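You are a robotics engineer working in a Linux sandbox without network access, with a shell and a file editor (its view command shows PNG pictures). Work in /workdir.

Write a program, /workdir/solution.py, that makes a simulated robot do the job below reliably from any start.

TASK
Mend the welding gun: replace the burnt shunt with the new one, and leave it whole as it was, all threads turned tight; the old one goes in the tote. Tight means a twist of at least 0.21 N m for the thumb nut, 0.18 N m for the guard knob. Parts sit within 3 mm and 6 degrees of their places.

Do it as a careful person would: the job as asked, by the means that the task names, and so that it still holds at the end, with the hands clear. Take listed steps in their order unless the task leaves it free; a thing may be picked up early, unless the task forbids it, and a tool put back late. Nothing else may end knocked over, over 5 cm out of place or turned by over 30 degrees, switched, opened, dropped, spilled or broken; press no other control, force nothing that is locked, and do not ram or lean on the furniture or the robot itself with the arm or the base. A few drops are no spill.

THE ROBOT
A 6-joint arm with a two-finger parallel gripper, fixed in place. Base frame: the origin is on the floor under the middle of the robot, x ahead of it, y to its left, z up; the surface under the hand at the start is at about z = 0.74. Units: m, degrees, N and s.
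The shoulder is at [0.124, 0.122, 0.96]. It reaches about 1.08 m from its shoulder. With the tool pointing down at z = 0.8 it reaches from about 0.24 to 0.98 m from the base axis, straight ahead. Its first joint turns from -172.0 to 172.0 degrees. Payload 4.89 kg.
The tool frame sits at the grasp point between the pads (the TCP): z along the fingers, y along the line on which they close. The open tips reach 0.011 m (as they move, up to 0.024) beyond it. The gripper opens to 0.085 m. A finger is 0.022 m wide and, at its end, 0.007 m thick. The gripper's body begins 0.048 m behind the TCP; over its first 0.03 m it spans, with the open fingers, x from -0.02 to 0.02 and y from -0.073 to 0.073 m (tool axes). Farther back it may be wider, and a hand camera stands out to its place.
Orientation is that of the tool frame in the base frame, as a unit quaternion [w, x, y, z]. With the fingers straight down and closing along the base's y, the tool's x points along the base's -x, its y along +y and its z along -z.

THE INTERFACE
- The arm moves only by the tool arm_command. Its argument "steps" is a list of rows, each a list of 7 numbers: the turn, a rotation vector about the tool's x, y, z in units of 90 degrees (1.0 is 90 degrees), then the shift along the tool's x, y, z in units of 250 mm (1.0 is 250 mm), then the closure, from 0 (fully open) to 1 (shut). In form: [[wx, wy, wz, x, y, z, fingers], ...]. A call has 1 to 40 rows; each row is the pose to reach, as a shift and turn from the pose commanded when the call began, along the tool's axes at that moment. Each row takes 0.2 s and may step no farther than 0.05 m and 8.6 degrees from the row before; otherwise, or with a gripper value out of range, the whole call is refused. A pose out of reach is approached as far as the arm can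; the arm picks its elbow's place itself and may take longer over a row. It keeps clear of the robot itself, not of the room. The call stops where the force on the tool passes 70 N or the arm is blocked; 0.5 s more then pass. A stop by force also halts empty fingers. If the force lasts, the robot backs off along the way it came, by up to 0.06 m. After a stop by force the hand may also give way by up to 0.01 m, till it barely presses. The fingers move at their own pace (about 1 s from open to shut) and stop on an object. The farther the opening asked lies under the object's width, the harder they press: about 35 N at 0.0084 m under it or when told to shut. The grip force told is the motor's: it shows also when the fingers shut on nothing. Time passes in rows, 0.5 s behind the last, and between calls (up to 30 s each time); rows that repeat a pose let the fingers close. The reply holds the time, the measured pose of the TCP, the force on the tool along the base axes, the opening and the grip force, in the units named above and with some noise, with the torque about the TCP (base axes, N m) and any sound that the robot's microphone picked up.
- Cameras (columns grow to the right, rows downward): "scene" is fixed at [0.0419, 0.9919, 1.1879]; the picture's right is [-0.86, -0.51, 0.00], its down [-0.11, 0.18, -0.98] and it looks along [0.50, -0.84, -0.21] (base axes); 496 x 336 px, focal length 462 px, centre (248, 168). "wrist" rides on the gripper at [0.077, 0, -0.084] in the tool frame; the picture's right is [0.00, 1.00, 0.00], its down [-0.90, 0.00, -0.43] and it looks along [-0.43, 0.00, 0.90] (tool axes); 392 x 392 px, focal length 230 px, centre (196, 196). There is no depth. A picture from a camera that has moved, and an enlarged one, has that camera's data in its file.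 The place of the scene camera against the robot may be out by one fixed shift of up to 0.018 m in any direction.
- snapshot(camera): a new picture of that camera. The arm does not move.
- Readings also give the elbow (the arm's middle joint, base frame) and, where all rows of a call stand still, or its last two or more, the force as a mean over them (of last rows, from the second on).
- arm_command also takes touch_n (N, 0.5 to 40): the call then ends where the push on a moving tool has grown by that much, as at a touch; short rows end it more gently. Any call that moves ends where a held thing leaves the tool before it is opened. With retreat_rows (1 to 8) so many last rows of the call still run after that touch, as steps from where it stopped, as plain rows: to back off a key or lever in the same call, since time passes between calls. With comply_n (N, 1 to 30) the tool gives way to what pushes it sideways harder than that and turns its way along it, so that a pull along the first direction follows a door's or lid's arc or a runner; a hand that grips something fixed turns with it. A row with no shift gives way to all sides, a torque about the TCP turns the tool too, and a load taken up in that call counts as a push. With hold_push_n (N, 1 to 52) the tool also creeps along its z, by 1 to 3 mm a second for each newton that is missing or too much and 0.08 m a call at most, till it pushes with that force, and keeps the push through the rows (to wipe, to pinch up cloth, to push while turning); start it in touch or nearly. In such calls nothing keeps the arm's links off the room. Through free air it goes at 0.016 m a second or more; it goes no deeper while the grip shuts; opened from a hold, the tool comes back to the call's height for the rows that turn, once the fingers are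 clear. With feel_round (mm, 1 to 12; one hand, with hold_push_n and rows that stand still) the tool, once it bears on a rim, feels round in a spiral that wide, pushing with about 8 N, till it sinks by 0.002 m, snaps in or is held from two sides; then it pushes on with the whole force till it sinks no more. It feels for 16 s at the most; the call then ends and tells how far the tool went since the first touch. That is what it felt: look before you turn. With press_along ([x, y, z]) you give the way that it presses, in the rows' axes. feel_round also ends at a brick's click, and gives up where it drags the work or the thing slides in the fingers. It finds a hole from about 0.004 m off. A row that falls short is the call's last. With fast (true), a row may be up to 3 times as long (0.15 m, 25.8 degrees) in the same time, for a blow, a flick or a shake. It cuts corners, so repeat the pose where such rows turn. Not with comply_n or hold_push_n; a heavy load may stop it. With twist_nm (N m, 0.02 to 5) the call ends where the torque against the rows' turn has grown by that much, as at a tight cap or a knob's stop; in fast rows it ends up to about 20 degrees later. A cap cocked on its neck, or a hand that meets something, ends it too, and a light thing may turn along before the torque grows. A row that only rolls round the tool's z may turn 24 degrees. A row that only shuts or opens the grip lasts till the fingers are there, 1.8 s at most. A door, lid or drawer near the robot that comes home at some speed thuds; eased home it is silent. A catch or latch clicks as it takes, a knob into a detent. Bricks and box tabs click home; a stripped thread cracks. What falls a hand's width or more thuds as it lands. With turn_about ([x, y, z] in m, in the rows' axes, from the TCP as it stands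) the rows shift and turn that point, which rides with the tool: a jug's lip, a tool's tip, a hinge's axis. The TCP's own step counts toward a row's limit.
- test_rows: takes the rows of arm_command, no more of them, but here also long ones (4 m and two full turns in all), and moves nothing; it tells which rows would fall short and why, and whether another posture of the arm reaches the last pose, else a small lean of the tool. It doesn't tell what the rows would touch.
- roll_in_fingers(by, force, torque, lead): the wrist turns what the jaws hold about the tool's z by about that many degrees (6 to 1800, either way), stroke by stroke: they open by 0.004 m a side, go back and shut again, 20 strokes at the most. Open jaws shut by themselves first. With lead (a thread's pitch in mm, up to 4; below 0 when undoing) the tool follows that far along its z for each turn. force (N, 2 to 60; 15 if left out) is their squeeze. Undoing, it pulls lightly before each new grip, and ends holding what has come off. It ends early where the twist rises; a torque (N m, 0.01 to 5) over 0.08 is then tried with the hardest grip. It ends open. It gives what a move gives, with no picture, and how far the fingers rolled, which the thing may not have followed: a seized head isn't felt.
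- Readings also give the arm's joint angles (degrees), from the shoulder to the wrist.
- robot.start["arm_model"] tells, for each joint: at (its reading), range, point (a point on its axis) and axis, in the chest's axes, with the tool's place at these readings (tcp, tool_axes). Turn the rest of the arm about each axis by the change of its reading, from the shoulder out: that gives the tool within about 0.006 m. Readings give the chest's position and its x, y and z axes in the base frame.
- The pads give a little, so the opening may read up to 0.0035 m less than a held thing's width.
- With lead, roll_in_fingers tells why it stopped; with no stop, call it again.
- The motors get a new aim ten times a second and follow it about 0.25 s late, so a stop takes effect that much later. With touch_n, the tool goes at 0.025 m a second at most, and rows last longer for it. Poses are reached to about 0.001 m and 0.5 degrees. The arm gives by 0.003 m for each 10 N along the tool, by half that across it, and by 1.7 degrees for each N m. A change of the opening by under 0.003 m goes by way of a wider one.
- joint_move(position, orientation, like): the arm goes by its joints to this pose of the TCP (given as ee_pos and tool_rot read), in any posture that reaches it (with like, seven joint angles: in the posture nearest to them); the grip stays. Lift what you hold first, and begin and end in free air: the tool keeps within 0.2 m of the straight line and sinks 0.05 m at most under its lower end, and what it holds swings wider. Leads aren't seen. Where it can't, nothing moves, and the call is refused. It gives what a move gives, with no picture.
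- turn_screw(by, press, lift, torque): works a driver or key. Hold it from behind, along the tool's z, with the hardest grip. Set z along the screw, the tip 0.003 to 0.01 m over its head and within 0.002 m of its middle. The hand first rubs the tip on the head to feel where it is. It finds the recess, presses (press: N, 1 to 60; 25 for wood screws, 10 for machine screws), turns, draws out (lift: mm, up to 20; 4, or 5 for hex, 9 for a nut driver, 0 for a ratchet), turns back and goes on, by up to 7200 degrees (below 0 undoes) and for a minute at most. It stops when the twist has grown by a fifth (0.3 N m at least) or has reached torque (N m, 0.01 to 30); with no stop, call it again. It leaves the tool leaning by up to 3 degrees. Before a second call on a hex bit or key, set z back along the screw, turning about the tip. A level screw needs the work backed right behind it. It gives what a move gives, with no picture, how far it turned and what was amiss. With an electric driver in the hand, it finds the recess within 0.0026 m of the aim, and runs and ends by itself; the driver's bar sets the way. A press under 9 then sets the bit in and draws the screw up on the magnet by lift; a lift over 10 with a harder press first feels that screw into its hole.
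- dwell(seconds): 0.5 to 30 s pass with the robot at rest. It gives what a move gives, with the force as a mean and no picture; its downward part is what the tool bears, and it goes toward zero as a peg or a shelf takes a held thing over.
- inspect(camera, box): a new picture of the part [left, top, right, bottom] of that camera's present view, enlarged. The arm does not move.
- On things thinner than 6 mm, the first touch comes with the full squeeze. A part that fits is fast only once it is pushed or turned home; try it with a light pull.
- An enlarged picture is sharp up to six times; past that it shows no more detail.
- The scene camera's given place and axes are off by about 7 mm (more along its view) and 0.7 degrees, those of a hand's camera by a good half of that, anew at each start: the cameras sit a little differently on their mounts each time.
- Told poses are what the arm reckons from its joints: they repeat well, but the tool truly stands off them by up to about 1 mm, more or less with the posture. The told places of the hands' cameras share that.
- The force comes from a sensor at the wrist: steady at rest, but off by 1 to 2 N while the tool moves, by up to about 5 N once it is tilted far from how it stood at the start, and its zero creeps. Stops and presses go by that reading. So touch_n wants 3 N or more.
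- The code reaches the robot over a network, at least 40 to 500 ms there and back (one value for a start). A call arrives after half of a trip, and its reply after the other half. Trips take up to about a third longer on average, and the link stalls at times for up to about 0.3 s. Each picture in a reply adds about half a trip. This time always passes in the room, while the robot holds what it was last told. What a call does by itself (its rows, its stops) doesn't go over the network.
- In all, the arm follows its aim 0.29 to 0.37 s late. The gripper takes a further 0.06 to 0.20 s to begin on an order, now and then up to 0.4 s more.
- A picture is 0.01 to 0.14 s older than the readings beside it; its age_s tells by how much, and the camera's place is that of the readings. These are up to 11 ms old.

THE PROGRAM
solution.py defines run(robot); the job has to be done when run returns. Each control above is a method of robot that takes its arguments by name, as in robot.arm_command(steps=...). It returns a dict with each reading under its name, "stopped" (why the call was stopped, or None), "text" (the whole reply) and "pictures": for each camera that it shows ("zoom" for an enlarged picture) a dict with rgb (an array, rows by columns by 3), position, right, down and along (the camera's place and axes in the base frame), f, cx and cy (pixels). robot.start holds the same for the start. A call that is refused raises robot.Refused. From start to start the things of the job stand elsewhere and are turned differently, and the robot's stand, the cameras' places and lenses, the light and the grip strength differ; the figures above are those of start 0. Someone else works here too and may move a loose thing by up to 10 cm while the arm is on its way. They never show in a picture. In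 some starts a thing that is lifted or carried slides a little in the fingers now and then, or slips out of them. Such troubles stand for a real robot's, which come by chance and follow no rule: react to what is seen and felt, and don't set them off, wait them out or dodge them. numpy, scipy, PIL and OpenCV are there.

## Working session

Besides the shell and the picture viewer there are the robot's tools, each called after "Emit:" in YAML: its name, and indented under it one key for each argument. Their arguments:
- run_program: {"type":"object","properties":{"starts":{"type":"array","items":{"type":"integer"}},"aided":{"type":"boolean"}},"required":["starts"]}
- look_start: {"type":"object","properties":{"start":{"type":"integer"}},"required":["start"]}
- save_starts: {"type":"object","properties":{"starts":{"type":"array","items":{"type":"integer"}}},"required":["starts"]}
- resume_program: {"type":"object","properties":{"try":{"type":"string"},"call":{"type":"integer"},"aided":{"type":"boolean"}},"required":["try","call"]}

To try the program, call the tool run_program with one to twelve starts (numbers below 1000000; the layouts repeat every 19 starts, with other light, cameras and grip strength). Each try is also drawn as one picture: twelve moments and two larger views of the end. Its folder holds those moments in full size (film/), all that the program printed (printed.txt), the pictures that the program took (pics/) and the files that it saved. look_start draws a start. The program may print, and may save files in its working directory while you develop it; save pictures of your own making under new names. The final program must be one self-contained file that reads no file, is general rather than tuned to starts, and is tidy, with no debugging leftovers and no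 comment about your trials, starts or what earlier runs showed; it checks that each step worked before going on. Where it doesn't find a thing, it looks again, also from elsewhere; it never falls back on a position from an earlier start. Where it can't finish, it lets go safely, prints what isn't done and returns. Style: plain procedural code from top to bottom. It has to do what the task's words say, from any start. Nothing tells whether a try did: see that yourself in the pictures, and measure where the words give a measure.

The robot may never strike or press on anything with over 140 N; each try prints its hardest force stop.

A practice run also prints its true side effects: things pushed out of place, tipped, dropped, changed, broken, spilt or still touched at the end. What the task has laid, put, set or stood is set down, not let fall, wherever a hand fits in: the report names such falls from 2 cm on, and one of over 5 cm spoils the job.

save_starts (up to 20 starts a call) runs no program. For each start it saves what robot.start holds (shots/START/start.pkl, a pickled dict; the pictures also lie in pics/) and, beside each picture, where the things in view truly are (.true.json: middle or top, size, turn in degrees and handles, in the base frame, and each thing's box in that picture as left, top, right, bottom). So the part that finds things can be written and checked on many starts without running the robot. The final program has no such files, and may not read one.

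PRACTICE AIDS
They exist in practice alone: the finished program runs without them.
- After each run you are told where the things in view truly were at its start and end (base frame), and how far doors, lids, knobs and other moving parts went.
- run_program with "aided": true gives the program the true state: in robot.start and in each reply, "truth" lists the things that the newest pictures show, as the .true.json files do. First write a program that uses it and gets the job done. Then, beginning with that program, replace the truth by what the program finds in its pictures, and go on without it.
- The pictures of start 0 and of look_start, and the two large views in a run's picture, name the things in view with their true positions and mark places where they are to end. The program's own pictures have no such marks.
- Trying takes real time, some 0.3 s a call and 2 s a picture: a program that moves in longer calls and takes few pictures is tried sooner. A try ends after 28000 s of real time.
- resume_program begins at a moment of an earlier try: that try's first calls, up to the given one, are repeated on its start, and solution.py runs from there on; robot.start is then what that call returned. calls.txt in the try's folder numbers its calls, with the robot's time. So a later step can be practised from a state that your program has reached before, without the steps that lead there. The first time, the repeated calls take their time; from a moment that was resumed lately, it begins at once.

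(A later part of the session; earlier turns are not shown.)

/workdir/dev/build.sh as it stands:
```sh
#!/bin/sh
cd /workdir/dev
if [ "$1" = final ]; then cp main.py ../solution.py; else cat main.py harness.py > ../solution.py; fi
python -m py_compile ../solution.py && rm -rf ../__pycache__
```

```bash
cd /workdir; for s in 72 53; do echo "=== $s"; grep -v "^   #" runs/042_start$s/log.txt | grep -v "^   @\|STATE\|CAL\|HOLD" | cut -c1-200 | head -70; done
```

```text
=== 72
Done: find the gun, the tote and the new shunt.
DROP knob at [-0.052  0.152  0.15 ]
Trying again: the knob was let go on purpose.
   POINTS knob [[-0.123, 0.129, 0.022]] TRUE [([-0.113, 0.129, 0.018], -69, 147)]
   EXAM knob @16 0.26 ([-0.114, 0.129, 0.018], [151.0, 0.0, 87.0]) from [-0.123, 0.129, 0.022]
   EXAM knob @19 0.25 ([0.023, -0.049, 0.104], [86.0, 0.0, 6.0]) from [0.0, -0.052, 0.133]
   POINTS knob [[-0.024, -0.204, 0.064]] TRUE [([-0.113, 0.129, 0.018], -69, 147)]
   EXAM knob @22 0.24 ([-0.048, -0.213, 0.069], [64.0, 0.0, -180.0]) from [-0.024, -0.204, 0.064]
   POINTS knob [[-0.12, 0.127, 0.029], [-0.024, -0.209, 0.057], [-0.028, -0.248, 0.008], [-0.021, -0.17, 0.106]] TRUE [([-0.113, 0.129, 0.018], -69, 147)]
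   EXAM knob @29 0.19 ([0.004, -0.226, 0.019], [75.0, 0.0, -180.0]) from [-0.028, -0.248, 0.008]
   EXAM knob @32 0.15 ([-0.024, -0.179, 0.116], [81.0, 0.0, 10.0]) from [-0.021, -0.17, 0.106]
   POINTS knob [[-0.025, -0.201, 0.071], [-0.029, -0.24, 0.008], [-0.11, 0.125, 0.057], [-0.089, 0.089, 0.12]] TRUE [([-0.113, 0.129, 0.018], -69, 147)]
   EXAM knob @39 0.14 ([-0.106, 0.098, 0.075], [107.0, 0.0, 90.0]) from [-0.11, 0.125, 0.057]
   EXAM knob @42 0.26 ([-0.056, 0.077, 0.109], [31.0, 0.0, -133.0]) from [-0.089, 0.089, 0.12]
   POINTS knob [] TRUE [([-0.113, 0.129, 0.018], -69, 147)]
   POINTS knob [[-0.09, 0.138, 0.12]] TRUE [([-0.113, 0.129, 0.018], -69, 147)]
   EXAM knob @53 0.09 ([-0.093, 0.152, 0.087], [103.0, 0.0, 74.0]) from [-0.09, 0.138, 0.12]
   POINTS knob [[-0.037, -0.218, 0.008]] TRUE [([-0.113, 0.129, 0.018], -69, 147)]
   EXAM knob @60 0.23 ([0.005, -0.232, 0.039], [83.0, 0.0, -88.0]) from [-0.037, -0.218, 0.008]
   POINTS knob [[-0.033, -0.216, 0.008]] TRUE [([-0.113, 0.129, 0.018], -69, 147)]
   LOCATE knob None TRUE [([-0.113, 0.129, 0.018], -69, 147)] t 508.7
Trying again: the knob is nowhere to be seen.
   POINTS knob [[-0.123, 0.128, 0.022]] TRUE [([-0.113, 0.129, 0.018], -69, 147)]
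   EXAM knob @71 0.26 ([-0.114, 0.129, 0.018], [150.0, 0.0, 86.0]) from [-0.123, 0.128, 0.022]
   EXAM knob @74 0.24 ([0.027, -0.063, 0.11], [70.0, 0.0, 172.0]) from [0.0, -0.052, 0.133]
   POINTS knob [[-0.024, -0.204, 0.064]] TRUE [([-0.113, 0.129, 0.018], -69, 147)]
   EXAM knob @77 0.24 ([-0.048, -0.213, 0.07], [64.0, 0.0, -179.0]) from [-0.024, -0.204, 0.064]
   POINTS knob [[-0.12, 0.127, 0.029], [-0.024, -0.195, 0.078], [-0.028, -0.234, 0.029]] TRUE [([-0.113, 0.129, 0.018], -69, 147)]
   EXAM knob @84 0.16 ([-0.043, -0.194, 0.052], [116.0, 0.0, -2.0]) from [-0.024, -0.195, 0.078]
   EXAM knob @87 0.24 ([0.006, -0.231, 0.035], [75.0, 0.0, -80.0]) from [-0.028, -0.234, 0.029]
   POINTS knob [[-0.025, -0.201, 0.071], [-0.029, -0.24, 0.008], [-0.106, 0.114, 0.071], [-0.127, 0.149, 0.008]] TRUE [([-0.113, 0.129, 0.018], -69, 147)]
   EXAM knob @94 0.21 ([0.004, -0.224, 0.025], [72.0, 0.0, -83.0]) from [-0.029, -0.24, 0.008]
   EXAM knob @97 0.13 ([-0.103, 0.092, 0.083], [108.0, -0.0, 91.0]) from [-0.106, 0.114, 0.071]
   EXAM knob @100 0.2 ([-0.114, 0.129, 0.018], [150.0, 0.0, 84.0]) from [-0.127, 0.149, 0.008]
   POINTS knob [[0.087, 0.21, 0.015]] TRUE [([-0.113, 0.129, 0.018], -69, 147)]
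   EXAM knob @107 0.29 ([0.097, 0.247, 0.01], [73.0, 0.0, -118.0]) from [0.087, 0.21, 0.015]
   POINTS knob [[-0.09, 0.138, 0.12]] TRUE [([-0.113, 0.129, 0.018], -69, 147)]
   EXAM knob @114 0.11 ([-0.094, 0.15, 0.084], [103.0, 0.0, 75.0]) from [-0.09, 0.138, 0.12]
   POINTS knob [[-0.037, -0.218, 0.008]] TRUE [([-0.113, 0.129, 0.018], -69, 147)]
   EXAM knob @121 0.21 ([0.006, -0.228, 0.024], [85.0, -0.0, -179.0]) from [-0.037, -0.218, 0.008]
   POINTS knob [[-0.033, -0.216, 0.008]] TRUE [([-0.113, 0.129, 0.018], -69, 147)]
   LOCATE knob None TRUE [([-0.113, 0.129, 0.018], -69, 147)] t 873.9
Trying again: the knob is nowhere to be seen.
   POINTS knob [[-0.124, 0.129, 0.022]] TRUE [([-0.113, 0.129, 0.018], -69, 147)]
   EXAM knob @132 0.26 ([-0.114, 0.129, 0.018], [150.0, 0.0, 86.0]) from [-0.124, 0.129, 0.022]
   EXAM knob @135 0.25 ([0.027, -0.063, 0.111], [70.0, 0.0, 168.0]) from [0.0, -0.052, 0.133]
   POINTS knob [[-0.021, -0.207, 0.064]] TRUE [([-0.113, 0.129, 0.018], -69, 147)]
   EXAM knob @138 0.24 ([-0.05, -0.213, 0.07], [64.0, 0.0, -180.0]) from [-0.021, -0.207, 0.064]
   POINTS knob [[-0.12, 0.127, 0.029], [-0.028, -0.206, 0.064], [-0.032, -0.244, 0.008]] TRUE [([-0.113, 0.129, 0.018], -69, 147)]
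   EXAM knob @145 0.2 ([0.003, -0.227, 0.018], [80.0, -0.0, -177.0]) from [-0.032, -0.244, 0.008]
   POINTS knob [[-0.021, -0.197, 0.078], [-0.025, -0.236, 0.015], [-0.11, 0.124, 0.057], [-0.088, 0.089, 0.12]] TRUE [([-0.113, 0.129, 0.018], -69, 147)]
   EXAM knob @152 0.22 ([-0.05, -0.212, 0.07], [66.0, 0.0, -179.0]) from [-0.021, -0.197, 0.078]
   EXAM knob @155 0.14 ([-0.105, 0.098, 0.076], [107.0, -0.0, 90.0]) from [-0.11, 0.124, 0.057]
   EXAM knob @158 0.27 ([-0.055, 0.077, 0.109], [31.0, 0.0, -133.0]) from [-0.088, 0.089, 0.12]
   POINTS knob [] TRUE [([-0.113, 0.129, 0.018], -69, 147)]
   POINTS knob [[0.091, 0.212, 0.015], [-0.093, 0.134, 0.106]] TRUE [([-0.113, 0.129, 0.018], -69, 147)]
   EXAM knob @169 0.28 ([0.097, 0.248, 0.01], [73.0, 0.0, -118.0]) from [0.091, 0.212, 0.015]
   EXAM knob @172 0.22 ([-0.065, 0.151, 0.092], [82.0, 0.0, 171.0]) from [-0.093, 0.134, 0.106]
   POINTS knob [[-0.037, -0.218, 0.008]] TRUE [([-0.113, 0.129, 0.018], -69, 147)]
   EXAM knob @179 0.22 ([0.005, -0.231, 0.039], [83.0, 0.0, -88.0]) from [-0.037, -0.218, 0.008]
   POINTS knob [[-0.033, -0.209, 0.008]] TRUE [([-0.113, 0.129, 0.018], -69, 147)]
   LOCATE knob None TRUE [([-0.113, 0.129, 0.018], -69, 147)] t 1213.2
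Stopped: the knob is nowhere to be seen. Not done: take off the knob; take off the guard; take off the front nut; take off the rear nut; take off the front washer; take off the rear washer; lay the bu
=== 53
Done: find the gun, the tote and the new shunt.
DROP knob at [-0.062  0.19   0.151]
Trying again: the knob was let go on purpose.
   POINTS knob [[0.003, -0.019, 0.12]] TRUE [([-0.149, 0.582, 0.016], -75, 90)]
   EXAM knob @16 0.38 ([0.016, -0.054, 0.108], [96.0, 0.0, 91.0]) from [0.003, -0.019, 0.12]
   EXAM knob @19 0.33 ([0.003, -0.084, 0.128], [144.0, -0.0, -156.0]) from [0.0, -0.052, 0.132]
   POINTS knob [[-0.039, 0.208, 0.008]] TRUE [([-0.149, 0.582, 0.016], -75, 90)]
   EXAM knob @22 0.31 ([-0.062, 0.18, 0.019], [97.0, 0.0, 178.0]) from [-0.039, 0.208, 0.008]
   POINTS knob [[-0.035, 0.205, 0.015]] TRUE [([-0.149, 0.582, 0.016], -75, 90)]
   POINTS knob [[0.052, 0.19, 0.064], [-0.037, 0.208, 0.008]] TRUE [([-0.149, 0.582, 0.016], -75, 90)]
   EXAM knob @33 0.27 ([0.089, 0.19, 0.096], [90.0, 0.0, 0.0]) from [0.052, 0.19, 0.064]
   POINTS knob [[-0.044, 0.208, 0.008], [-0.122, 0.576, 0.015], [0.083, 0.215, 0.029]] TRUE [([-0.149, 0.582, 0.016], -75, 90)]
   EXAM knob @40 0.73 ([-0.15, 0.582, 0.016], [86.0, 0.0, -164.0]) from [-0.122, 0.576, 0.015]
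   LOCATE knob ([-0.15, 0.582, 0.016], [86.0, 0.0, -164.0]) TRUE [([-0.149, 0.582, 0.016], -75, 90)] t 382.3
   FETCH knob merit -0.0033 ease 0.0087 tcp [-0.14, 0.585, 0.026] h -156 up [0.86, 0.08, -0.5] w 0.040999999999999995 awk 73 stance up [0.0, 0.41, -0.91]
   POINTS knob [[0.003, -0.018, 0.12]] TRUE [([-0.149, 0.582, 0.016], -75, 90)]
   EXAM knob @51 0.35 ([0.028, -0.029, 0.084], [113.0, 0.0, -1.0]) from [0.003, -0.018, 0.12]
   EXAM knob @54 0.34 ([0.003, -0.084, 0.128], [136.0, 0.0, -155.0]) from [0.0, -0.052, 0.132]
   POINTS knob [[-0.039, 0.208, 0.008]] TRUE [([-0.149, 0.582, 0.016], -75, 90)]
   EXAM knob @57 0.31 ([-0.063, 0.18, 0.015], [96.0, 0.0, -179.0]) from [-0.039, 0.208, 0.008]
   POINTS knob [[-0.036, 0.202, 0.015], [0.137, 0.114, 0.036], [0.073, 0.185, 0.078]] TRUE [([-0.149, 0.582, 0.016], -75, 90)]
   EXAM knob @64 0.28 ([0.129, 0.073, 0.037], [86.0, 0.0, -92.0]) from [0.137, 0.114, 0.036]
   EXAM knob @67 0.26 ([0.096, 0.189, 0.094], [91.0, 0.0, -0.0]) from [0.073, 0.185, 0.078]
   POINTS knob [[0.051, 0.19, 0.064], [-0.037, 0.2, 0.022]] TRUE [([-0.149, 0.582, 0.016], -75, 90)]
   EXAM knob @74 0.26 ([0.088, 0.19, 0.096], [90.0, 0.0, -2.0]) from [0.051, 0.19, 0.064]
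   EXAM knob @77 0.34 ([-0.025, 0.153, 0.022], [109.0, 0.0, -164.0]) from [-0.037, 0.2, 0.022]
   POINTS knob [[-0.044, 0.208, 0.008], [-0.122, 0.576, 0.015], [0.02, 0.215, 0.008], [0.087, 0.212, 0.015]] TRUE [([-0.149, 0.582, 0.016], -75, 90)]
   EXAM knob @84 0.72 ([-0.15, 0.582, 0.016], [86.0, 0.0, -164.0]) from [-0.122, 0.576, 0.015]
   LOCATE knob ([-0.15, 0.582, 0.016], [86.0, 0.0, -164.0]) TRUE [([-0.149, 0.582, 0.016], -75, 90)] t 693.7
   FETCH knob merit -0.0062 ease 0.0086 tcp [-0.146, 0.584, 0.033] h 93 up [0.68, -0.26, -0.68] w 0.048 awk 86 stance up [0.87, 0.0, -0.5]
Trying again: the hand met something on its way.
   POINTS knob [[0.003, -0.018, 0.12]] TRUE [([-0.149, 0.582, 0.016], -75, 90)]
   EXAM knob @95 0.35 ([0.028, -0.029, 0.084], [113.0, -0.0, -1.0]) from [0.003, -0.018, 0.12]
   EXAM knob @98 0.37 ([0.002, -0.085, 0.128], [138.0, 0.0, -155.0]) from [0.0, -0.052, 0.132]
   POINTS knob [[-0.039, 0.208, 0.008]] TRUE [([-0.149, 0.582, 0.016], -75, 90)]
   EXAM knob @101 0.32 ([-0.063, 0.18, 0.016], [96.0, 0.0, -180.0]) from [-0.039, 0.208, 0.008]
   POINTS knob [[-0.032, 0.203, 0.015], [-0.007, -0.204, 0.092], [-0.014, 0.164, 0.078]] TRUE [([-0.149, 0.582, 0.016], -75, 90)]
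   EXAM knob @108 0.31 ([-0.02, -0.158, 0.077], [70.0, 0.0, 17.0]) from [-0.007, -0.204, 0.092]
   EXAM knob @111 0.33 ([-0.024, 0.151, 0.038], [99.0, 0.0, -170.0]) from [-0.014, 0.164, 0.078]
   POINTS knob [[0.052, 0.19, 0.064], [-0.033, 0.204, 0.015]] TRUE [([-0.149, 0.582, 0.016], -75, 90)]
   EXAM knob @118 0.26 ([0.088, 0.19, 0.097], [90.0, 0.0, -2.0]) from [0.052, 0.19, 0.064]
   POINTS knob [[-0.045, 0.208, 0.008], [0.09, 0.215, 0.036], [-0.123, 0.569, 0.015]] TRUE [([-0.149, 0.582, 0.016], -75, 90)]
   EXAM knob @125 0.19 ([0.112, 0.177, 0.037], [124.0, 0.0, 159.0]) from [0.09, 0.215, 0.036]
   EXAM knob @128 0.71 ([-0.15, 0.582, 0.016], [85.0, 0.0, -164.0]) from [-0.123, 0.569, 0.015]
   LOCATE knob ([-0.15, 0.582, 0.016], [85.0, 0.0, -164.0]) TRUE [([-0.149, 0.582, 0.016], -75, 90)] t 1002.4
   FETCH knob merit -0.0096 ease 0.0085 tcp [-0.144, 0.589, 0.038] h -86 up [-0.41, 0.5, -0.77] w 0.048 awk 82 stance up [-0.64, 0.0, -0.77]
   POINTS knob [[0.003, -0.018, 0.12]] TRUE [([-0.149, 0.582, 0.016], -75, 90)]
   EXAM knob @139 0.32 ([0.027, -0.036, 0.1], [114.0, -0.0, 3.0]) from [0.003, -0.018, 0.12]
   EXAM knob @142 0.35 ([0.003, -0.085, 0.128], [138.0, 0.0, -156.0]) from [0.0, -0.052, 0.132]
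   POINTS knob [[-0.039, 0.208, 0.008]] TRUE [([-0.149, 0.582, 0.016], -75, 90)]
   EXAM knob @145 0.3 ([-0.062, 0.18, 0.018], [96.0, 0.0, -179.0]) from [-0.039, 0.208, 0.008]
   POINTS knob [[-0.031, 0.203, 0.015], [-0.006, -0.203, 0.092], [-0.021, 0.164, 0.078]] TRUE [([-0.149, 0.582, 0.016], -75, 90)]
   EXAM knob @152 0.33 ([-0.022, -0.158, 0.078], [71.0, 0.0, 20.0]) from [-0.006, -0.203, 0.092]
   EXAM knob @155 0.34 ([-0.024, 0.149, 0.042], [104.0, 0.0, -161.0]) from [-0.021, 0.164, 0.078]
   POINTS knob [[0.052, 0.19, 0.064], [-0.033, 0.204, 0.015]] TRUE [([-0.149, 0.582, 0.016], -75, 90)]
   EXAM knob @162 0.27 ([0.089, 0.19, 0.095], [91.0, 0.0, -1.0]) from [0.052, 0.19, 0.064]
   POINTS knob [[-0.044, 0.208, 0.008], [-0.122, 0.575, 0.015], [0.083, 0.215, 0.029]] TRUE [([-0.149, 0.582, 0.016], -75, 90)]
   EXAM knob @169 0.73 ([-0.149, 0.582, 0.016], [85.0, 0.0, -164.0]) from [-0.122, 0.575, 0.015]
   LOCATE knob ([-0.149, 0.582, 0.016], [85.0, 0.0, -164.0]) TRUE [([-0.149, 0.582, 0.016], -75, 90)] t 1291.2
   FETCH knob merit -0.0333 ease -0.0213 tcp [-0.139, 0.585, 0.026] h -156 up [0.86, 0.08, -0.5] w 0.040999999999999995 awk 73 stance up [0.0, 0.41, -0.91]
   POINTS knob [[0.003, -0.018, 0.12]] TRUE [([-0.149, 0.582, 0.016], -75, 90)]
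   EXAM knob @180 0.34 ([0.028, -0.029, 0.084], [113.0, 0.0, -2.0]) from [0.003, -0.018, 0.12]
   EXAM knob @183 0.33 ([0.003, -0.084, 0.128], [144.0, 0.0, -156.0]) from [0.0, -0.052, 0.132]
   POINTS knob [[-0.039, 0.208, 0.008]] TRUE [([-0.149, 0.582, 0.016], -75, 90)]
   EXAM knob @186 0.31 ([-0.062, 0.18, 0.017], [97.0, 0.0, 179.0]) from [-0.039, 0.208, 0.008]
   POINTS knob [[-0.036, 0.202, 0.015], [0.138, 0.121, 0.029], [0.074, 0.185, 0.078], [-0.014, 0.167, 0.078]] TRUE [([-0.149, 0.582, 0.016], -75, 90)]
   EXAM knob @193 0.28 ([0.129, 0.082, 0.033], [86.0, 0.0, -90.0]) from [0.138, 0.121, 0.029]
   EXAM knob @196 0.27 ([0.096, 0.189, 0.095], [93.0, 0.0, 1.0]) from [0.074, 0.185, 0.078]
   EXAM knob @199 0.33 ([-0.026, 0.149, 0.04], [104.0, 0.0, -158.0]) from [-0.014, 0.167, 0.078]
   POINTS knob [[-0.036, 0.207, 0.008], [0.052, 0.19, 0.064]] TRUE [([-0.149, 0.582, 0.016], -75, 90)]
```

```bash
cd /workdir/dev; cat off.py; cat show.py; sed -n 1,200p parktest.py
```

```text
# offline helpers
import main as M, numpy as np, cv2, pickle, glob
from main import *
def setup():
    now.camera_error=np.eye(4); now.held=None; now.aside=None; now.blocked=[]; now.shoulder=np.array([.06,0,.96])
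    now.parts={name: Record(name=name, kind=kind, offset=offset, place=None, on_gun=True) for name, kind, offset in PARTS}
def T4(p,R):
    T=np.eye(4); T[:3,:3]=R; T[:3,3]=p; return T
def draw(view,kind=None,place=None,sc=1):
    im=view.image.copy(); im[view.seen<0.5]=im[view.seen<0.5]*0.7+[0,60,0]
    im=cv2.resize(np.clip(im,0,255).astype('u1'),None,fx=sc,fy=sc)
    if place is not None:
        xy, outward, wall = kind.edges[:, :2], kind.edges[:, 2:4], kind.edges[:, 4]
        facing = ((apply(inv(place), view.camera[:3, 3])[:2] - xy) * outward).sum(1) > 0
        for x,y in (project(view,apply(place,np.column_stack([xy, kind.top - wall * facing])))+.5)*sc: 
            if 0<=x<im.shape[1] and 0<=y<im.shape[0]: im[int(y),int(x)]=(255,0,255)
    return im
def mont(T,cols,out='/tmp/m.png'):
    h=max(t.shape[0] for t in T); w=max(t.shape[1] for t in T)
    T=[np.pad(t,((0,h-t.shape[0]),(0,w-t.shape[1]),(0,0))) for t in T]
    while len(T)%cols: T.append(T[0]*0)
    cv2.imwrite(out,np.vstack([np.hstack(T[k:k+cols]) for k in range(0,len(T),cols)])[:,:,::-1])
def load_log(run):
    import os
    if os.path.exists(run+'/log.pkl'): return pickle.load(open(run+'/log.pkl','rb'))
    L=[]
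    with open(run+'/log_part.pkl','rb') as f:
        while True:
            try: L.append(pickle.load(f))
            except Exception: return L
# show.py run cols scale idx...
import sys
from off import *
setup(); run=glob.glob(f'/workdir/runs/{sys.argv[1]}*')[0]; L=load_log(run); T=[]
idx=[]
for a in sys.argv[4:]:
    idx+= list(range(int(a.split('-')[0]),min(len(L),int(a.split('-')[1])+1))) if '-' in a else [int(a)]
sc=float(sys.argv[3])
for i in idx:
    e=L[i]; now.camera_error=e['error']; v=hand_view(e['pic'],e['tool'],e['opening']); v.seen[:]=1
    im=draw(v,getattr(M,e['fits'][0][0]),e['fits'][0][1],sc) if e['fits'] else draw(v,sc=sc)
    im=im.copy(); cv2.putText(im,f"@{i} #{e['n']}",(3,12),0,0.45,(0,255,0)); T.append(im)
mont(T,int(sys.argv[2]))
from off import *
import json,time
def over(part,place):
    p=np.linspace(np.array(part.offset[:2]),(inv(now.gun)@place)[:2,3],200)
    return round(float(np.mean((p[:,0]>-.112)&(p[:,0]<.13)&(abs(p[:,1])<.197))*norm(p[-1]-p[0])),2)
for s in range(19):
    setup()
    st=pickle.load(open(f'/workdir/shots/{s}/start.pkl','rb'))
    now.shoulder=np.add(st["chest position"], st["arm_model"]["point"][0])
    T={}
    for c in ('scene','wrist'):
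        j=json.load(open(f'/workdir/shots/{s}/pics/000_{c}.true.json'))
        for t in (j if isinstance(j,list) else j['things']): T[t['name']]=t
    g=T.get('shunt guard')
    set_gun(pose(*g['centre'][:2],0.74,g['yaw']+90))
    P=now.parts
    P['new shunt'].place=pose(*T['new shunt']['centre'][:2],0.74,T['new shunt']['yaw']+90); P['new shunt'].on_gun=False
    t=T.get('tote'); P['tote'].place=pose(*t.get('centre',t.get('top'))[:2],0.74,t['yaw']) if t else now.gun@pose(0.1,-0.35,0,90); P['tote'].on_gun=False
    out=[]; t0=time.time()
    for n in ["knob", "guard", "front nut"]+(["rear nut"] if not hasattr(M,'TRANSFORMER') else [])+["front washer"]:
        P[n].place=free_spot(P[n]); P[n].on_gun=False; out.append((*np.round((inv(now.gun)@P[n].place)[:2,3],2).tolist(),over(P[n],P[n].place),'' if is_at_hand(P[n],P[n].place) else 'X'))
    print(s,' '.join('(%5.2f %5.2f|%.2f%s)'%o for o in out),round(time.time()-t0,1),'shunt',np.round((inv(now.gun)@P['new shunt'].place)[:2,3],2),'tote',np.round((inv(now.gun)@P['tote'].place)[:2,3],2),'robot',np.round(apply(inv(now.gun),now.shoulder)[:2],2))
```

```bash
cd /workdir/dev; python show.py 042_start72 4 0.8 12-18 100-102; python parktest.py
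```

```text
0 (-0.19 -0.12|0.12) (-0.09  0.32|0.20) (-0.19  0.12|0.06) (-0.19 -0.24|0.24) (-0.17  0.00|0.05) 7.5 shunt [0.13 0.24] tote [ 0.06 -0.4 ] robot [-0.55  0.  ]
1 (-0.19 -0.12|0.12) (-0.27 -0.26|0.16) (-0.19  0.12|0.06) (-0.11 -0.34|0.22) (-0.17  0.00|0.05) 5.4 shunt [-0.06  0.32] tote [ 0.06 -0.38] robot [-0.62 -0.09]
2 (-0.19 -0.12|0.12) (-0.11 -0.32|0.21) (-0.29 -0.18|0.06) (-0.19  0.12|0.20) (-0.17  0.00|0.05) 6.1 shunt [0.04 0.32] tote [ 0.09 -0.41] robot [-0.62 -0.04]
3 (-0.19 -0.12|0.12) (-0.25  0.16|0.13) (-0.27 -0.06|0.05) (-0.29 -0.18|0.20) (-0.17  0.00|0.05) 8.2 shunt [0.02 0.26] tote [ 0.13 -0.32] robot [-0.6   0.15]
4 (-0.19 -0.12|0.12) (-0.13 -0.32|0.21) (-0.23  0.10|0.05) (-0.27  0.22|0.21) (-0.17  0.00|0.05) 4.3 shunt [-0.09  0.22] tote [ 0.07 -0.38] robot [-0.55 -0.1 ]
5 (-0.19 -0.20|0.14) (-0.01  0.32|0.20) (-0.25  0.28|0.09) (-0.27 -0.30|0.24) (-0.15 -0.02|0.05) 6.6 shunt [-0.17  0.1 ] tote [ 0.11 -0.33] robot [-0.62 -0.19]
6 (-0.19 -0.12|0.12) (-0.07 -0.32|0.20) (-0.19  0.12|0.06) (-0.19  0.24|0.24) (-0.17  0.00|0.05) 6.6 shunt [0.04 0.23] tote [ 0.2  -0.24] robot [-0.55  0.05]
7 (-0.19 -0.12|0.12) (-0.11 -0.32|0.21) (-0.23  0.10|0.05) (-0.29 -0.06|0.18) (-0.17  0.00|0.05) 6.8 shunt [-0.    0.33] tote [ 0.1  -0.35] robot [-0.72 -0.04]
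8 (-0.19 -0.16|0.13) (-0.07 -0.32|0.20) (-0.19  0.12|0.06) (-0.27 -0.26|0.22) (-0.17  0.00|0.05) 6.1 shunt [0.13 0.25] tote [ 0.14 -0.4 ] robot [-0.62 -0.14]
9 (-0.19 -0.12|0.12) (-0.09  0.32|0.20) (-0.19  0.12|0.06) (-0.27 -0.08|0.18) (-0.17  0.00|0.05) 8.5 shunt [0.16 0.29] tote [ 0.1  -0.34] robot [-0.67 -0.04]
10 (-0.19 -0.12|0.12) (-0.27  0.14|0.13) (-0.19 -0.24|0.10) (-0.09 -0.32|0.22) (-0.17  0.00|0.05) 6.1 shunt [-0.    0.31] tote [ 0.1  -0.39] robot [-0.67  0.04]
11 (-0.19 -0.12|0.12) (-0.13 -0.32|0.21) (-0.29 -0.26|0.07) (-0.01  0.30|0.20) (-0.17  0.00|0.05) 5.6 shunt [-0.2   0.23] tote [ 0.12 -0.33] robot [-0.67 -0.19]
12 (-0.19 -0.12|0.12) (-0.15 -0.32|0.22) (-0.19  0.12|0.06) (-0.27 -0.14|0.19) (-0.17  0.00|0.05) 5.8 shunt [0.08 0.26] tote [ 0.08 -0.32] robot [-0.67 -0.09]
13 (-0.19 -0.12|0.12) (-0.19 -0.32|0.22) (-0.29 -0.06|0.05) (-0.23  0.10|0.19) (-0.17  0.00|0.05) 5.2 shunt [-0.13  0.28] tote [ 0.05 -0.39] robot [-0.67  0.01]
14 (-0.19 -0.12|0.12) (-0.13 -0.32|0.21) (-0.19  0.12|0.06) (-0.29 -0.16|0.19) (-0.17  0.00|0.05) 6.2 shunt [-0.03  0.3 ] tote [ 0.08 -0.37] robot [-0.67 -0.09]
15 (-0.09  0.30|0.26) ( 0.07  0.42|0.20) (-0.07 -0.30|0.20) (-0.03  0.28|0.21) ( 0.03  0.26|0.21) 2.0 shunt [0.16 0.21] tote [ 0.05 -0.32] robot [0.75 0.04]
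16 (-0.19 -0.12|0.12) (-0.27 -0.26|0.16) (-0.29 -0.02|0.05) (-0.27  0.08|0.18) (-0.17  0.00|0.05) 6.1 shunt [-0.16  0.2 ] tote [ 0.05 -0.36] robot [-0.72  0.01]
17 (-0.19 -0.12|0.12) (-0.05 -0.32|0.20) (-0.19  0.12|0.06) (-0.21 -0.24|0.24) (-0.17  0.00|0.05) 6.7 shunt [-0.19  0.31] tote [ 0.18 -0.32] robot [-0.55  0.05]
18 (-0.29  0.00|0.11) (-0.27 -0.14|0.13) (-0.19  0.12|0.06) (-0.29  0.12|0.19) (-0.17  0.02|0.05) 7.7 shunt [-0.07  0.37] tote [ 0.19 -0.24] robot [-0.7  -0.05]
```

View /tmp/m.png

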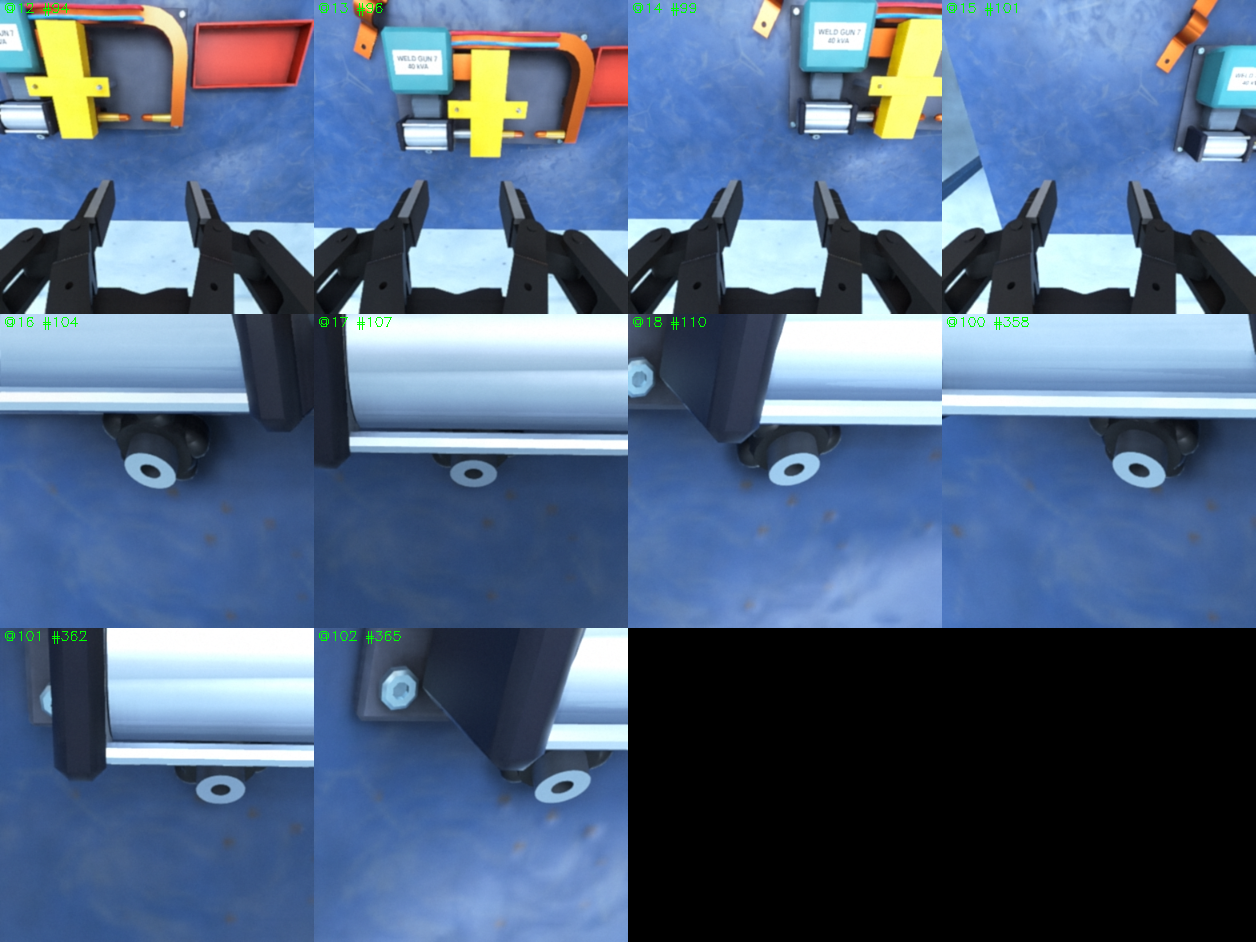

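```bash
cd /workdir; for s in 116 110 44 100; do echo "=== $s"; grep -v "^   #" runs/042_start$s/log.txt | grep -v "^   @\|STATE\|CAL\|HOLD\|POINTS\|SILH\|^Trying.*purpose" | cut -c1-170 | head -60; done; grep -n -B14 -A3 "slipped out" runs/042_start116/log.txt | cut -c1-220
```

```text
=== 116
Done: find the gun, the tote and the new shunt.
DROP knob at [-0.19  -0.12   0.078]
   EXAM knob @16 0.7 ([-0.199, -0.196, 0.013], [87.0, 0.0, -131.0]) from [-0.2, -0.194, 0.008]
   LOCATE knob ([-0.199, -0.196, 0.013], [87.0, 0.0, -131.0]) TRUE [([-0.199, -0.196, 0.017], -39, 90)] t 219.8
   FETCH knob merit 0.0062 ease 0.01 tcp [-0.204, -0.191, 0.025] h 139 up [-0.24, -0.0, -0.97] w 0.048 awk 28 stance up [0.87, 0.0, -0.5]
   LIFT True calls 2 shift [0.0, 0.0]
   EXAM knob @27 0.83 ([-0.189, -0.127, 0.012], [0.0, 0.0, 180.0]) from [-0.19, -0.122, 0.008]
   LOCATE knob ([-0.189, -0.127, 0.012], [0.0, 0.0, 180.0]) TRUE [([-0.188, -0.126, 0.012], -2, 0)] t 349.9
Done: take off the knob.
DROP guard at [ 0.001 -0.     0.151]
   LOCATE guard ([0.001, -0.001, 0.105], [0.0, 0.0, -180.0]) TRUE [([0.001, -0.0, 0.105], 0, 0)] t 472.3
Done: take off the guard.
Done: take off the front nut.
Done: take off the rear nut.
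DROP front washer at [-0.135  0.     0.104]
   EXAM front washer @70 1.17 ([-0.23, -0.093, 0.005], [0.0, 0.0, 180.0]) from [-0.226, -0.091, 0.015]
   LOCATE front washer ([-0.23, -0.093, 0.005], [0.0, 0.0, 180.0]) TRUE [([-0.23, -0.093, 0.006], -35, 180)] t 893.1
Done: take off the front washer.
Done: take off the rear washer.
DROP burnt shunt at [-0.    0.    0.15]
   LOCATE burnt shunt ([-0.001, -0.0, 0.092], [0.0, 0.0, -180.0]) TRUE [([0.001, 0.0, 0.092], 0, 0)] t 1109.6
Trying again: the burnt shunt slipped out of the fingers.
   LOCATE burnt shunt ([-0.001, 0.001, 0.092], [0.0, 0.0, 180.0]) TRUE [([0.001, 0.0, 0.092], 0, 0)] t 1199.3
DROP burnt shunt at [ 0.    -0.001  0.151]
   LOCATE burnt shunt ([-0.001, 0.001, 0.092], [0.0, 0.0, -180.0]) TRUE [([0.001, 0.001, 0.092], 0, 0)] t 1287.2
Done: lay the burnt shunt in the tote.
End of the test
=== 110
Done: find the gun, the tote and the new shunt.
Done: take off the knob.
Done: take off the guard.
Done: take off the front nut.
Done: take off the rear nut.
DROP front washer at [-0.065  0.     0.15 ]
   EXAM front washer @36 0.98 ([-0.066, 0.0, 0.081], [0.0, 0.0, -0.0]) from [-0.065, 0.0, 0.081]
   LOCATE front washer ([-0.066, 0.0, 0.081], [0.0, 0.0, -0.0]) TRUE [([-0.066, -0.0, 0.082], -9, 0)] t 628.8
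Done: take off the front washer.
Done: take off the rear washer.
DROP burnt shunt at [-0.001 -0.001  0.15 ]
   LOCATE burnt shunt ([-0.001, -0.0, 0.092], [0.0, 0.0, -0.0]) TRUE [([-0.001, -0.0, 0.092], 0, 0)] t 839.9
DROP burnt shunt at [-0.001 -0.     0.15 ]
   LOCATE burnt shunt ([-0.001, 0.001, 0.092], [0.0, 0.0, -0.0]) TRUE [([-0.002, 0.0, 0.092], 0, 0)] t 914.2
DROP burnt shunt at [-0.     0.001  0.151]
   LOCATE burnt shunt ([0.002, 0.0, 0.092], [0.0, 0.0, 0.0]) TRUE [([0.0, -0.0, 0.092], 0, 0)] t 988.5
DROP burnt shunt at [ 0.002 -0.     0.151]
   LOCATE burnt shunt ([-0.0, 0.0, 0.092], [0.0, 0.0, -1.0]) TRUE [([-0.001, -0.0, 0.092], -1, 0)] t 1063.7
DROP burnt shunt at [ 0.    -0.     0.151]
   LOCATE burnt shunt ([0.001, -0.0, 0.092], [0.0, 0.0, -1.0]) TRUE [([-0.001, -0.0, 0.092], -1, 0)] t 1138.0
Done: lay the burnt shunt in the tote.
End of the test
=== 44
Done: find the gun, the tote and the new shunt.
DROP knob at [-0.154 -0.107  0.15 ]
   EXAM knob @16 0.82 ([-0.132, 0.005, 0.012], [176.0, 0.0, 143.0]) from [-0.132, 0.005, 0.008]
   LOCATE knob ([-0.132, 0.005, 0.012], [176.0, 0.0, 143.0]) TRUE [([-0.132, 0.004, 0.011], 83, 180)] t 227.7
   FETCH knob merit -0.0134 ease 0.0097 tcp [-0.138, 0.004, 0.025] h -172 up [0.0, 0.05, -1.0] w 0.048 awk 137 stance up [0.83, 0.28, -0.48]
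   LIFT True calls 2 shift [0.0, -0.0]
   EXAM knob @27 0.83 ([-0.198, -0.109, 0.012], [177.0, 0.0, -163.0]) from [-0.198, -0.107, 0.008]
   LOCATE knob ([-0.198, -0.109, 0.012], [177.0, 0.0, -163.0]) TRUE [([-0.198, -0.11, 0.011], 35, 180)] t 349.0
   FETCH knob merit -0.0075 ease 0.0099 tcp [-0.196, -0.115, 0.023] h 107 up [0.87, 0.0, -0.5] w 0.048 awk 99 stance up [-0.59, 0.0, -0.81]
   LIFT True calls 2 shift [0.0, -0.001]
   EXAM knob @38 0.76 ([-0.188, -0.125, 0.016], [85.0, 0.0, 3.0]) from [-0.198, -0.109, 0.012]
   LOCATE knob ([-0.188, -0.125, 0.016], [85.0, 0.0, 3.0]) TRUE [([-0.188, -0.124, 0.016], 93, 90)] t 474.0
   FETCH knob merit 0.0062 ease 0.0098 tcp [-0.188, -0.138, 0.027] h 93 up [0.71, -0.0, -0.71] w 0.048 awk 18 stance up [-0.53, 0.0, -0.85]
   LIFT True calls 2 shift [0.0, -0.001]
Trying again: the knob does not stand level yet.
   EXAM knob @49 0.86 ([-0.19, -0.118, 0.012], [0.0, 0.0, 180.0]) from [-0.191, -0.106, 0.008]
   LOCATE knob ([-0.19, -0.118, 0.012], [0.0, 0.0, 180.0]) TRUE [([-0.19, -0.117, 0.011], 163, 0)] t 596.2
DROP knob at [-0.19  -0.12   0.001]
   EXAM knob @61 0.85 ([-0.19, -0.12, 0.012], [0.0, 0.0, 180.0]) from [-0.19, -0.117, 0.012]
   LOCATE knob ([-0.19, -0.12, 0.012], [0.0, 0.0, 180.0]) TRUE [([-0.189, -0.12, 0.011], 162, 0)] t 683.0
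Done: take off the knob.
DROP guard at [-0.     0.001  0.151]
   LOCATE guard ([-0.0, -0.001, 0.105], [0.0, 0.0, 180.0]) TRUE [([-0.0, -0.001, 0.104], 0, 0)] t 813.9
Done: take off the guard.
Done: take off the front nut.
Done: take off the rear nut.
Done: take off the front washer.
Done: take off the rear washer.
DROP burnt shunt at [ 0.001 -0.     0.152]
   LOCATE burnt shunt ([0.001, -0.0, 0.092], [0.0, 0.0, -180.0]) TRUE [([0.001, 0.0, 0.091], 0, 0)] t 1392.5
DROP burnt shunt at [ 0.001 -0.001  0.102]
   LOCATE burnt shunt ([-0.001, -0.0, 0.098], [0.0, 0.0, -180.0]) TRUE [([0.001, 0.0, 0.091], 0, 0)] t 1482.9
DROP burnt shunt at [ 0.001 -0.001  0.152]
   LOCATE burnt shunt ([0.0, -0.001, 0.092], [0.0, 0.0, -180.0]) TRUE [([0.001, 0.0, 0.091], 1, 0)] t 1573.7
Done: lay the burnt shunt in the tote.
End of the test
=== 100
Done: find the gun, the tote and the new shunt.
DROP knob at [-0.17  -0.12   0.044]
   EXAM knob @16 0.73 ([-0.165, -0.109, 0.014], [50.0, 0.0, 159.0]) from [-0.161, -0.104, 0.008]
   LOCATE knob ([-0.165, -0.109, 0.014], [50.0, 0.0, 159.0]) TRUE [([-0.166, -0.11, 0.013], 10, 47)] t 222.0
   FETCH knob merit 0.0049 ease 0.0075 tcp [-0.164, -0.106, 0.029] h 69 up [0.0, -0.0, -1.0] w 0.048 awk 20 stance up [0.64, 0.0, -0.77]
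   LIFT True calls 1 shift [0.0, -0.001]
   EXAM knob @27 0.85 ([-0.168, -0.121, 0.012], [0.0, 0.0, -180.0]) from [-0.165, -0.109, 0.014]
   LOCATE knob ([-0.168, -0.121, 0.012], [0.0, 0.0, -180.0]) TRUE [([-0.169, -0.121, 0.011], 36, 0)] t 340.2
Done: take off the knob.
Done: take off the guard.
Done: take off the front nut.
Done: take off the rear nut.
DROP front washer at [-0.122 -0.014  0.104]
   EXAM front washer @60 1.08 ([-0.065, -0.0, 0.081], [0.0, 0.0, 180.0]) from [-0.065, -0.0, 0.081]
   LOCATE front washer ([-0.065, -0.0, 0.081], [0.0, 0.0, 180.0]) TRUE [([-0.066, -0.001, 0.081], 3, 0)] t 819.7
DROP front washer at [-0.108 -0.01   0.103]
   EXAM front washer @72 1.15 ([-0.08, 0.002, 0.091], [88.0, -0.0, -90.0]) from [-0.065, 0.0, 0.081]
   LOCATE front washer ([-0.08, 0.002, 0.091], [88.0, -0.0, -90.0]) TRUE [([-0.08, 0.002, 0.091], 0, 90)] t 907.5
   FETCH front washer merit 0.004 ease 0.0099 tcp [-0.08, 0.002, 0.103] h 180 up [0.0, 0.0, -1.0] w 0.049 awk 46 stance up [0.87, 0.0, -0.5]
   LIFT True calls 1 shift [-0.0, -0.0]
   EXAM front washer @83 1.17 ([-0.149, -0.024, 0.005], [0.0, 0.0, 180.0]) from [-0.149, -0.023, 0.008]
   LOCATE front washer ([-0.149, -0.024, 0.005], [0.0, 0.0, 180.0]) TRUE [([-0.15, -0.025, 0.005], -89, 0)] t 1011.1
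Done: take off the front washer.
Done: take off the rear washer.
DROP burnt shunt at [0.001 0.    0.151]
   LOCATE burnt shunt ([-0.008, 0.024, 0.105], [-24.0, -4.0, -2.0]) TRUE [([-0.009, 0.023, 0.111], -1, 27)] t 1210.2
   FETCH burnt shunt merit 0.0067 ease 0.0091 tcp [-0.009, 0.022, 0.119] h 90 up [0.26, 0.08, -0.96] w 0.062 awk 18 stance up [0.47, 0.0, -0.88]
   LIFT True calls 1 shift [-0.0, 0.0]
   LOCATE burnt shunt ([-0.104, -0.346, 0.022], [0.0, 0.0, -150.0]) TRUE [([-0.104, -0.347, 0.021], 30, 0)] t 1305.2
DROP burnt shunt at [-0.103 -0.346  0.075]
   LOCATE burnt shunt ([-0.103, -0.345, 0.022], [0.0, 0.0, -150.0]) TRUE [([-0.104, -0.346, 0.021], 30, 0)] t 1376.3
DROP burnt shunt at [-0.103 -0.346  0.075]
   LOCATE burnt shunt ([-0.101, -0.345, 0.022], [0.0, 0.0, -150.0]) TRUE [([-0.102, -0.346, 0.021], 30, 0)] t 1447.4
Done: lay the burnt shunt in the tote.
End of the test
515-   #553 t1127 arm_3  p[0.7493, 0.3164, 1.0897] h-134.7 tl0.2 j7 -30.7 F[0.85, -0.85, -0.23] Tz0.02 o0.0605 
516-   #555 t1129 arm_3  p[0.7318, 0.2995, 1.0892] h-134.7 tl0.3 j7 -31.7 F[1.04, -0.84, -0.27] Tz0.02 o0.0605 
517-   #556 t1131 arm_8  p[0.8356, 0.1165, 1.0899] h-135.1 tl0.1 j7 -46.1 F[0.74, -1.05, -0.02] Tz0.02 o0.0605 
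518-   #558 t1135 arm_15  p[0.4661, 0.466, 1.0912] h135.0 tl0.2 j7 81.3 F[0.73, -0.6, -0.16] Tz0.02 o0.0605 
519-   #559 t1144 arm_40 {'touch_n': 8} p[0.4673, 0.4664, 0.904] h135.0 tl0.2 j7 81.3 F[1.22, -0.75, 0.37] Tz0.03 o0.0605 
520-   #560 t1146 arm_6 {'touch_n': 8} p[0.4673, 0.4664, 0.8843] h135.0 tl0.3 j7 81.4 F[0.95, -0.78, 0.41] Tz0.04 o0.0605 
521-   @97 burnt shunt OK r0.012 free=False score0.73 sup0.70 vis1.00 merit1.43 next0.00 at[0.4676, 0.4663, 0.8093] h-135.0 tl0.0 err([0.6, -0.7, -0.7], -0.0, 0)
522-   #562 t1148 arm_3  p[0.4673, 0.4663, 0.8843] h135.0 tl0.3 j7 81.4 F[0.78, -0.88, 0.48] Tz0.04 o0.0605 
523-   #563 t1153 arm_22 {'touch_n': 4} p[0.4675, 0.4668, 0.8465] h135.0 tl0.2 j7 81.3 F[0.76, -0.72, 0.27] Tz0.03 o0.0605 
524-   #564 t1155 arm_1  p[0.4674, 0.4668, 0.8466] h135.0 tl0.3 j7 81.3 F[0.56, -1.06, 0.86] Tz0.01 o0.0439 
525-   #565 t1159 arm_19 {'touch_n': 15} p[0.4673, 0.4665, 0.8781] h135.0 tl0.3 j7 81.3 F[1.01, -0.61, -0.27] Tz0.02 o0.0 stopped in row 19: the held thing left the tool; the commanded pose is now the measured one
526-   #566 t1161 arm_4  p[0.4673, 0.4665, 0.878] h135.0 tl0.3 j7 81.3 F[1.1, -0.68, -0.36] Tz0.02 o0.0 
527-   #567 t1163 arm_1  p[0.4673, 0.4665, 0.8781] h135.0 tl0.3 j7 81.3 F[1.1, -0.7, -0.41] Tz0.02 o0.0605 
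528-   #568 t1164 arm_3  p[0.4673, 0.4666, 0.881] h135.0 tl0.3 j7 81.3 F[0.99, -1.04, -0.55] Tz0.0 o0.0605 
529:Trying again: the burnt shunt slipped out of the fingers.
530-   #569 t1165 arm_3  p[0.4673, 0.4666, 0.9138] h135.0 tl0.3 j7 81.3 F[0.55, -1.1, 0.01] Tz0.01 o0.0605 
531-   #570 t1168 arm_7  p[0.4668, 0.4673, 1.0894] h135.0 tl0.3 j7 81.4 F[0.59, -1.04, 0.2] Tz0.01 o0.0605 
532-   #571 t1171 arm_14  p[0.4464, 0.5862, 1.0884] h-135.1 tl0.3 j7 0.7 F[1.01, -0.54, -0.01] Tz0.02 o0.0605 
```

```bash
cd /workdir/dev; python lint.py; cp main.py main_v9.py; ./build.sh final; cmp main.py ../solution.py && echo same; grep -n "open(\|pickle\|truth\|import os" ../solution.py
```

```text
unused top ['run']
long [] 1599
same
```

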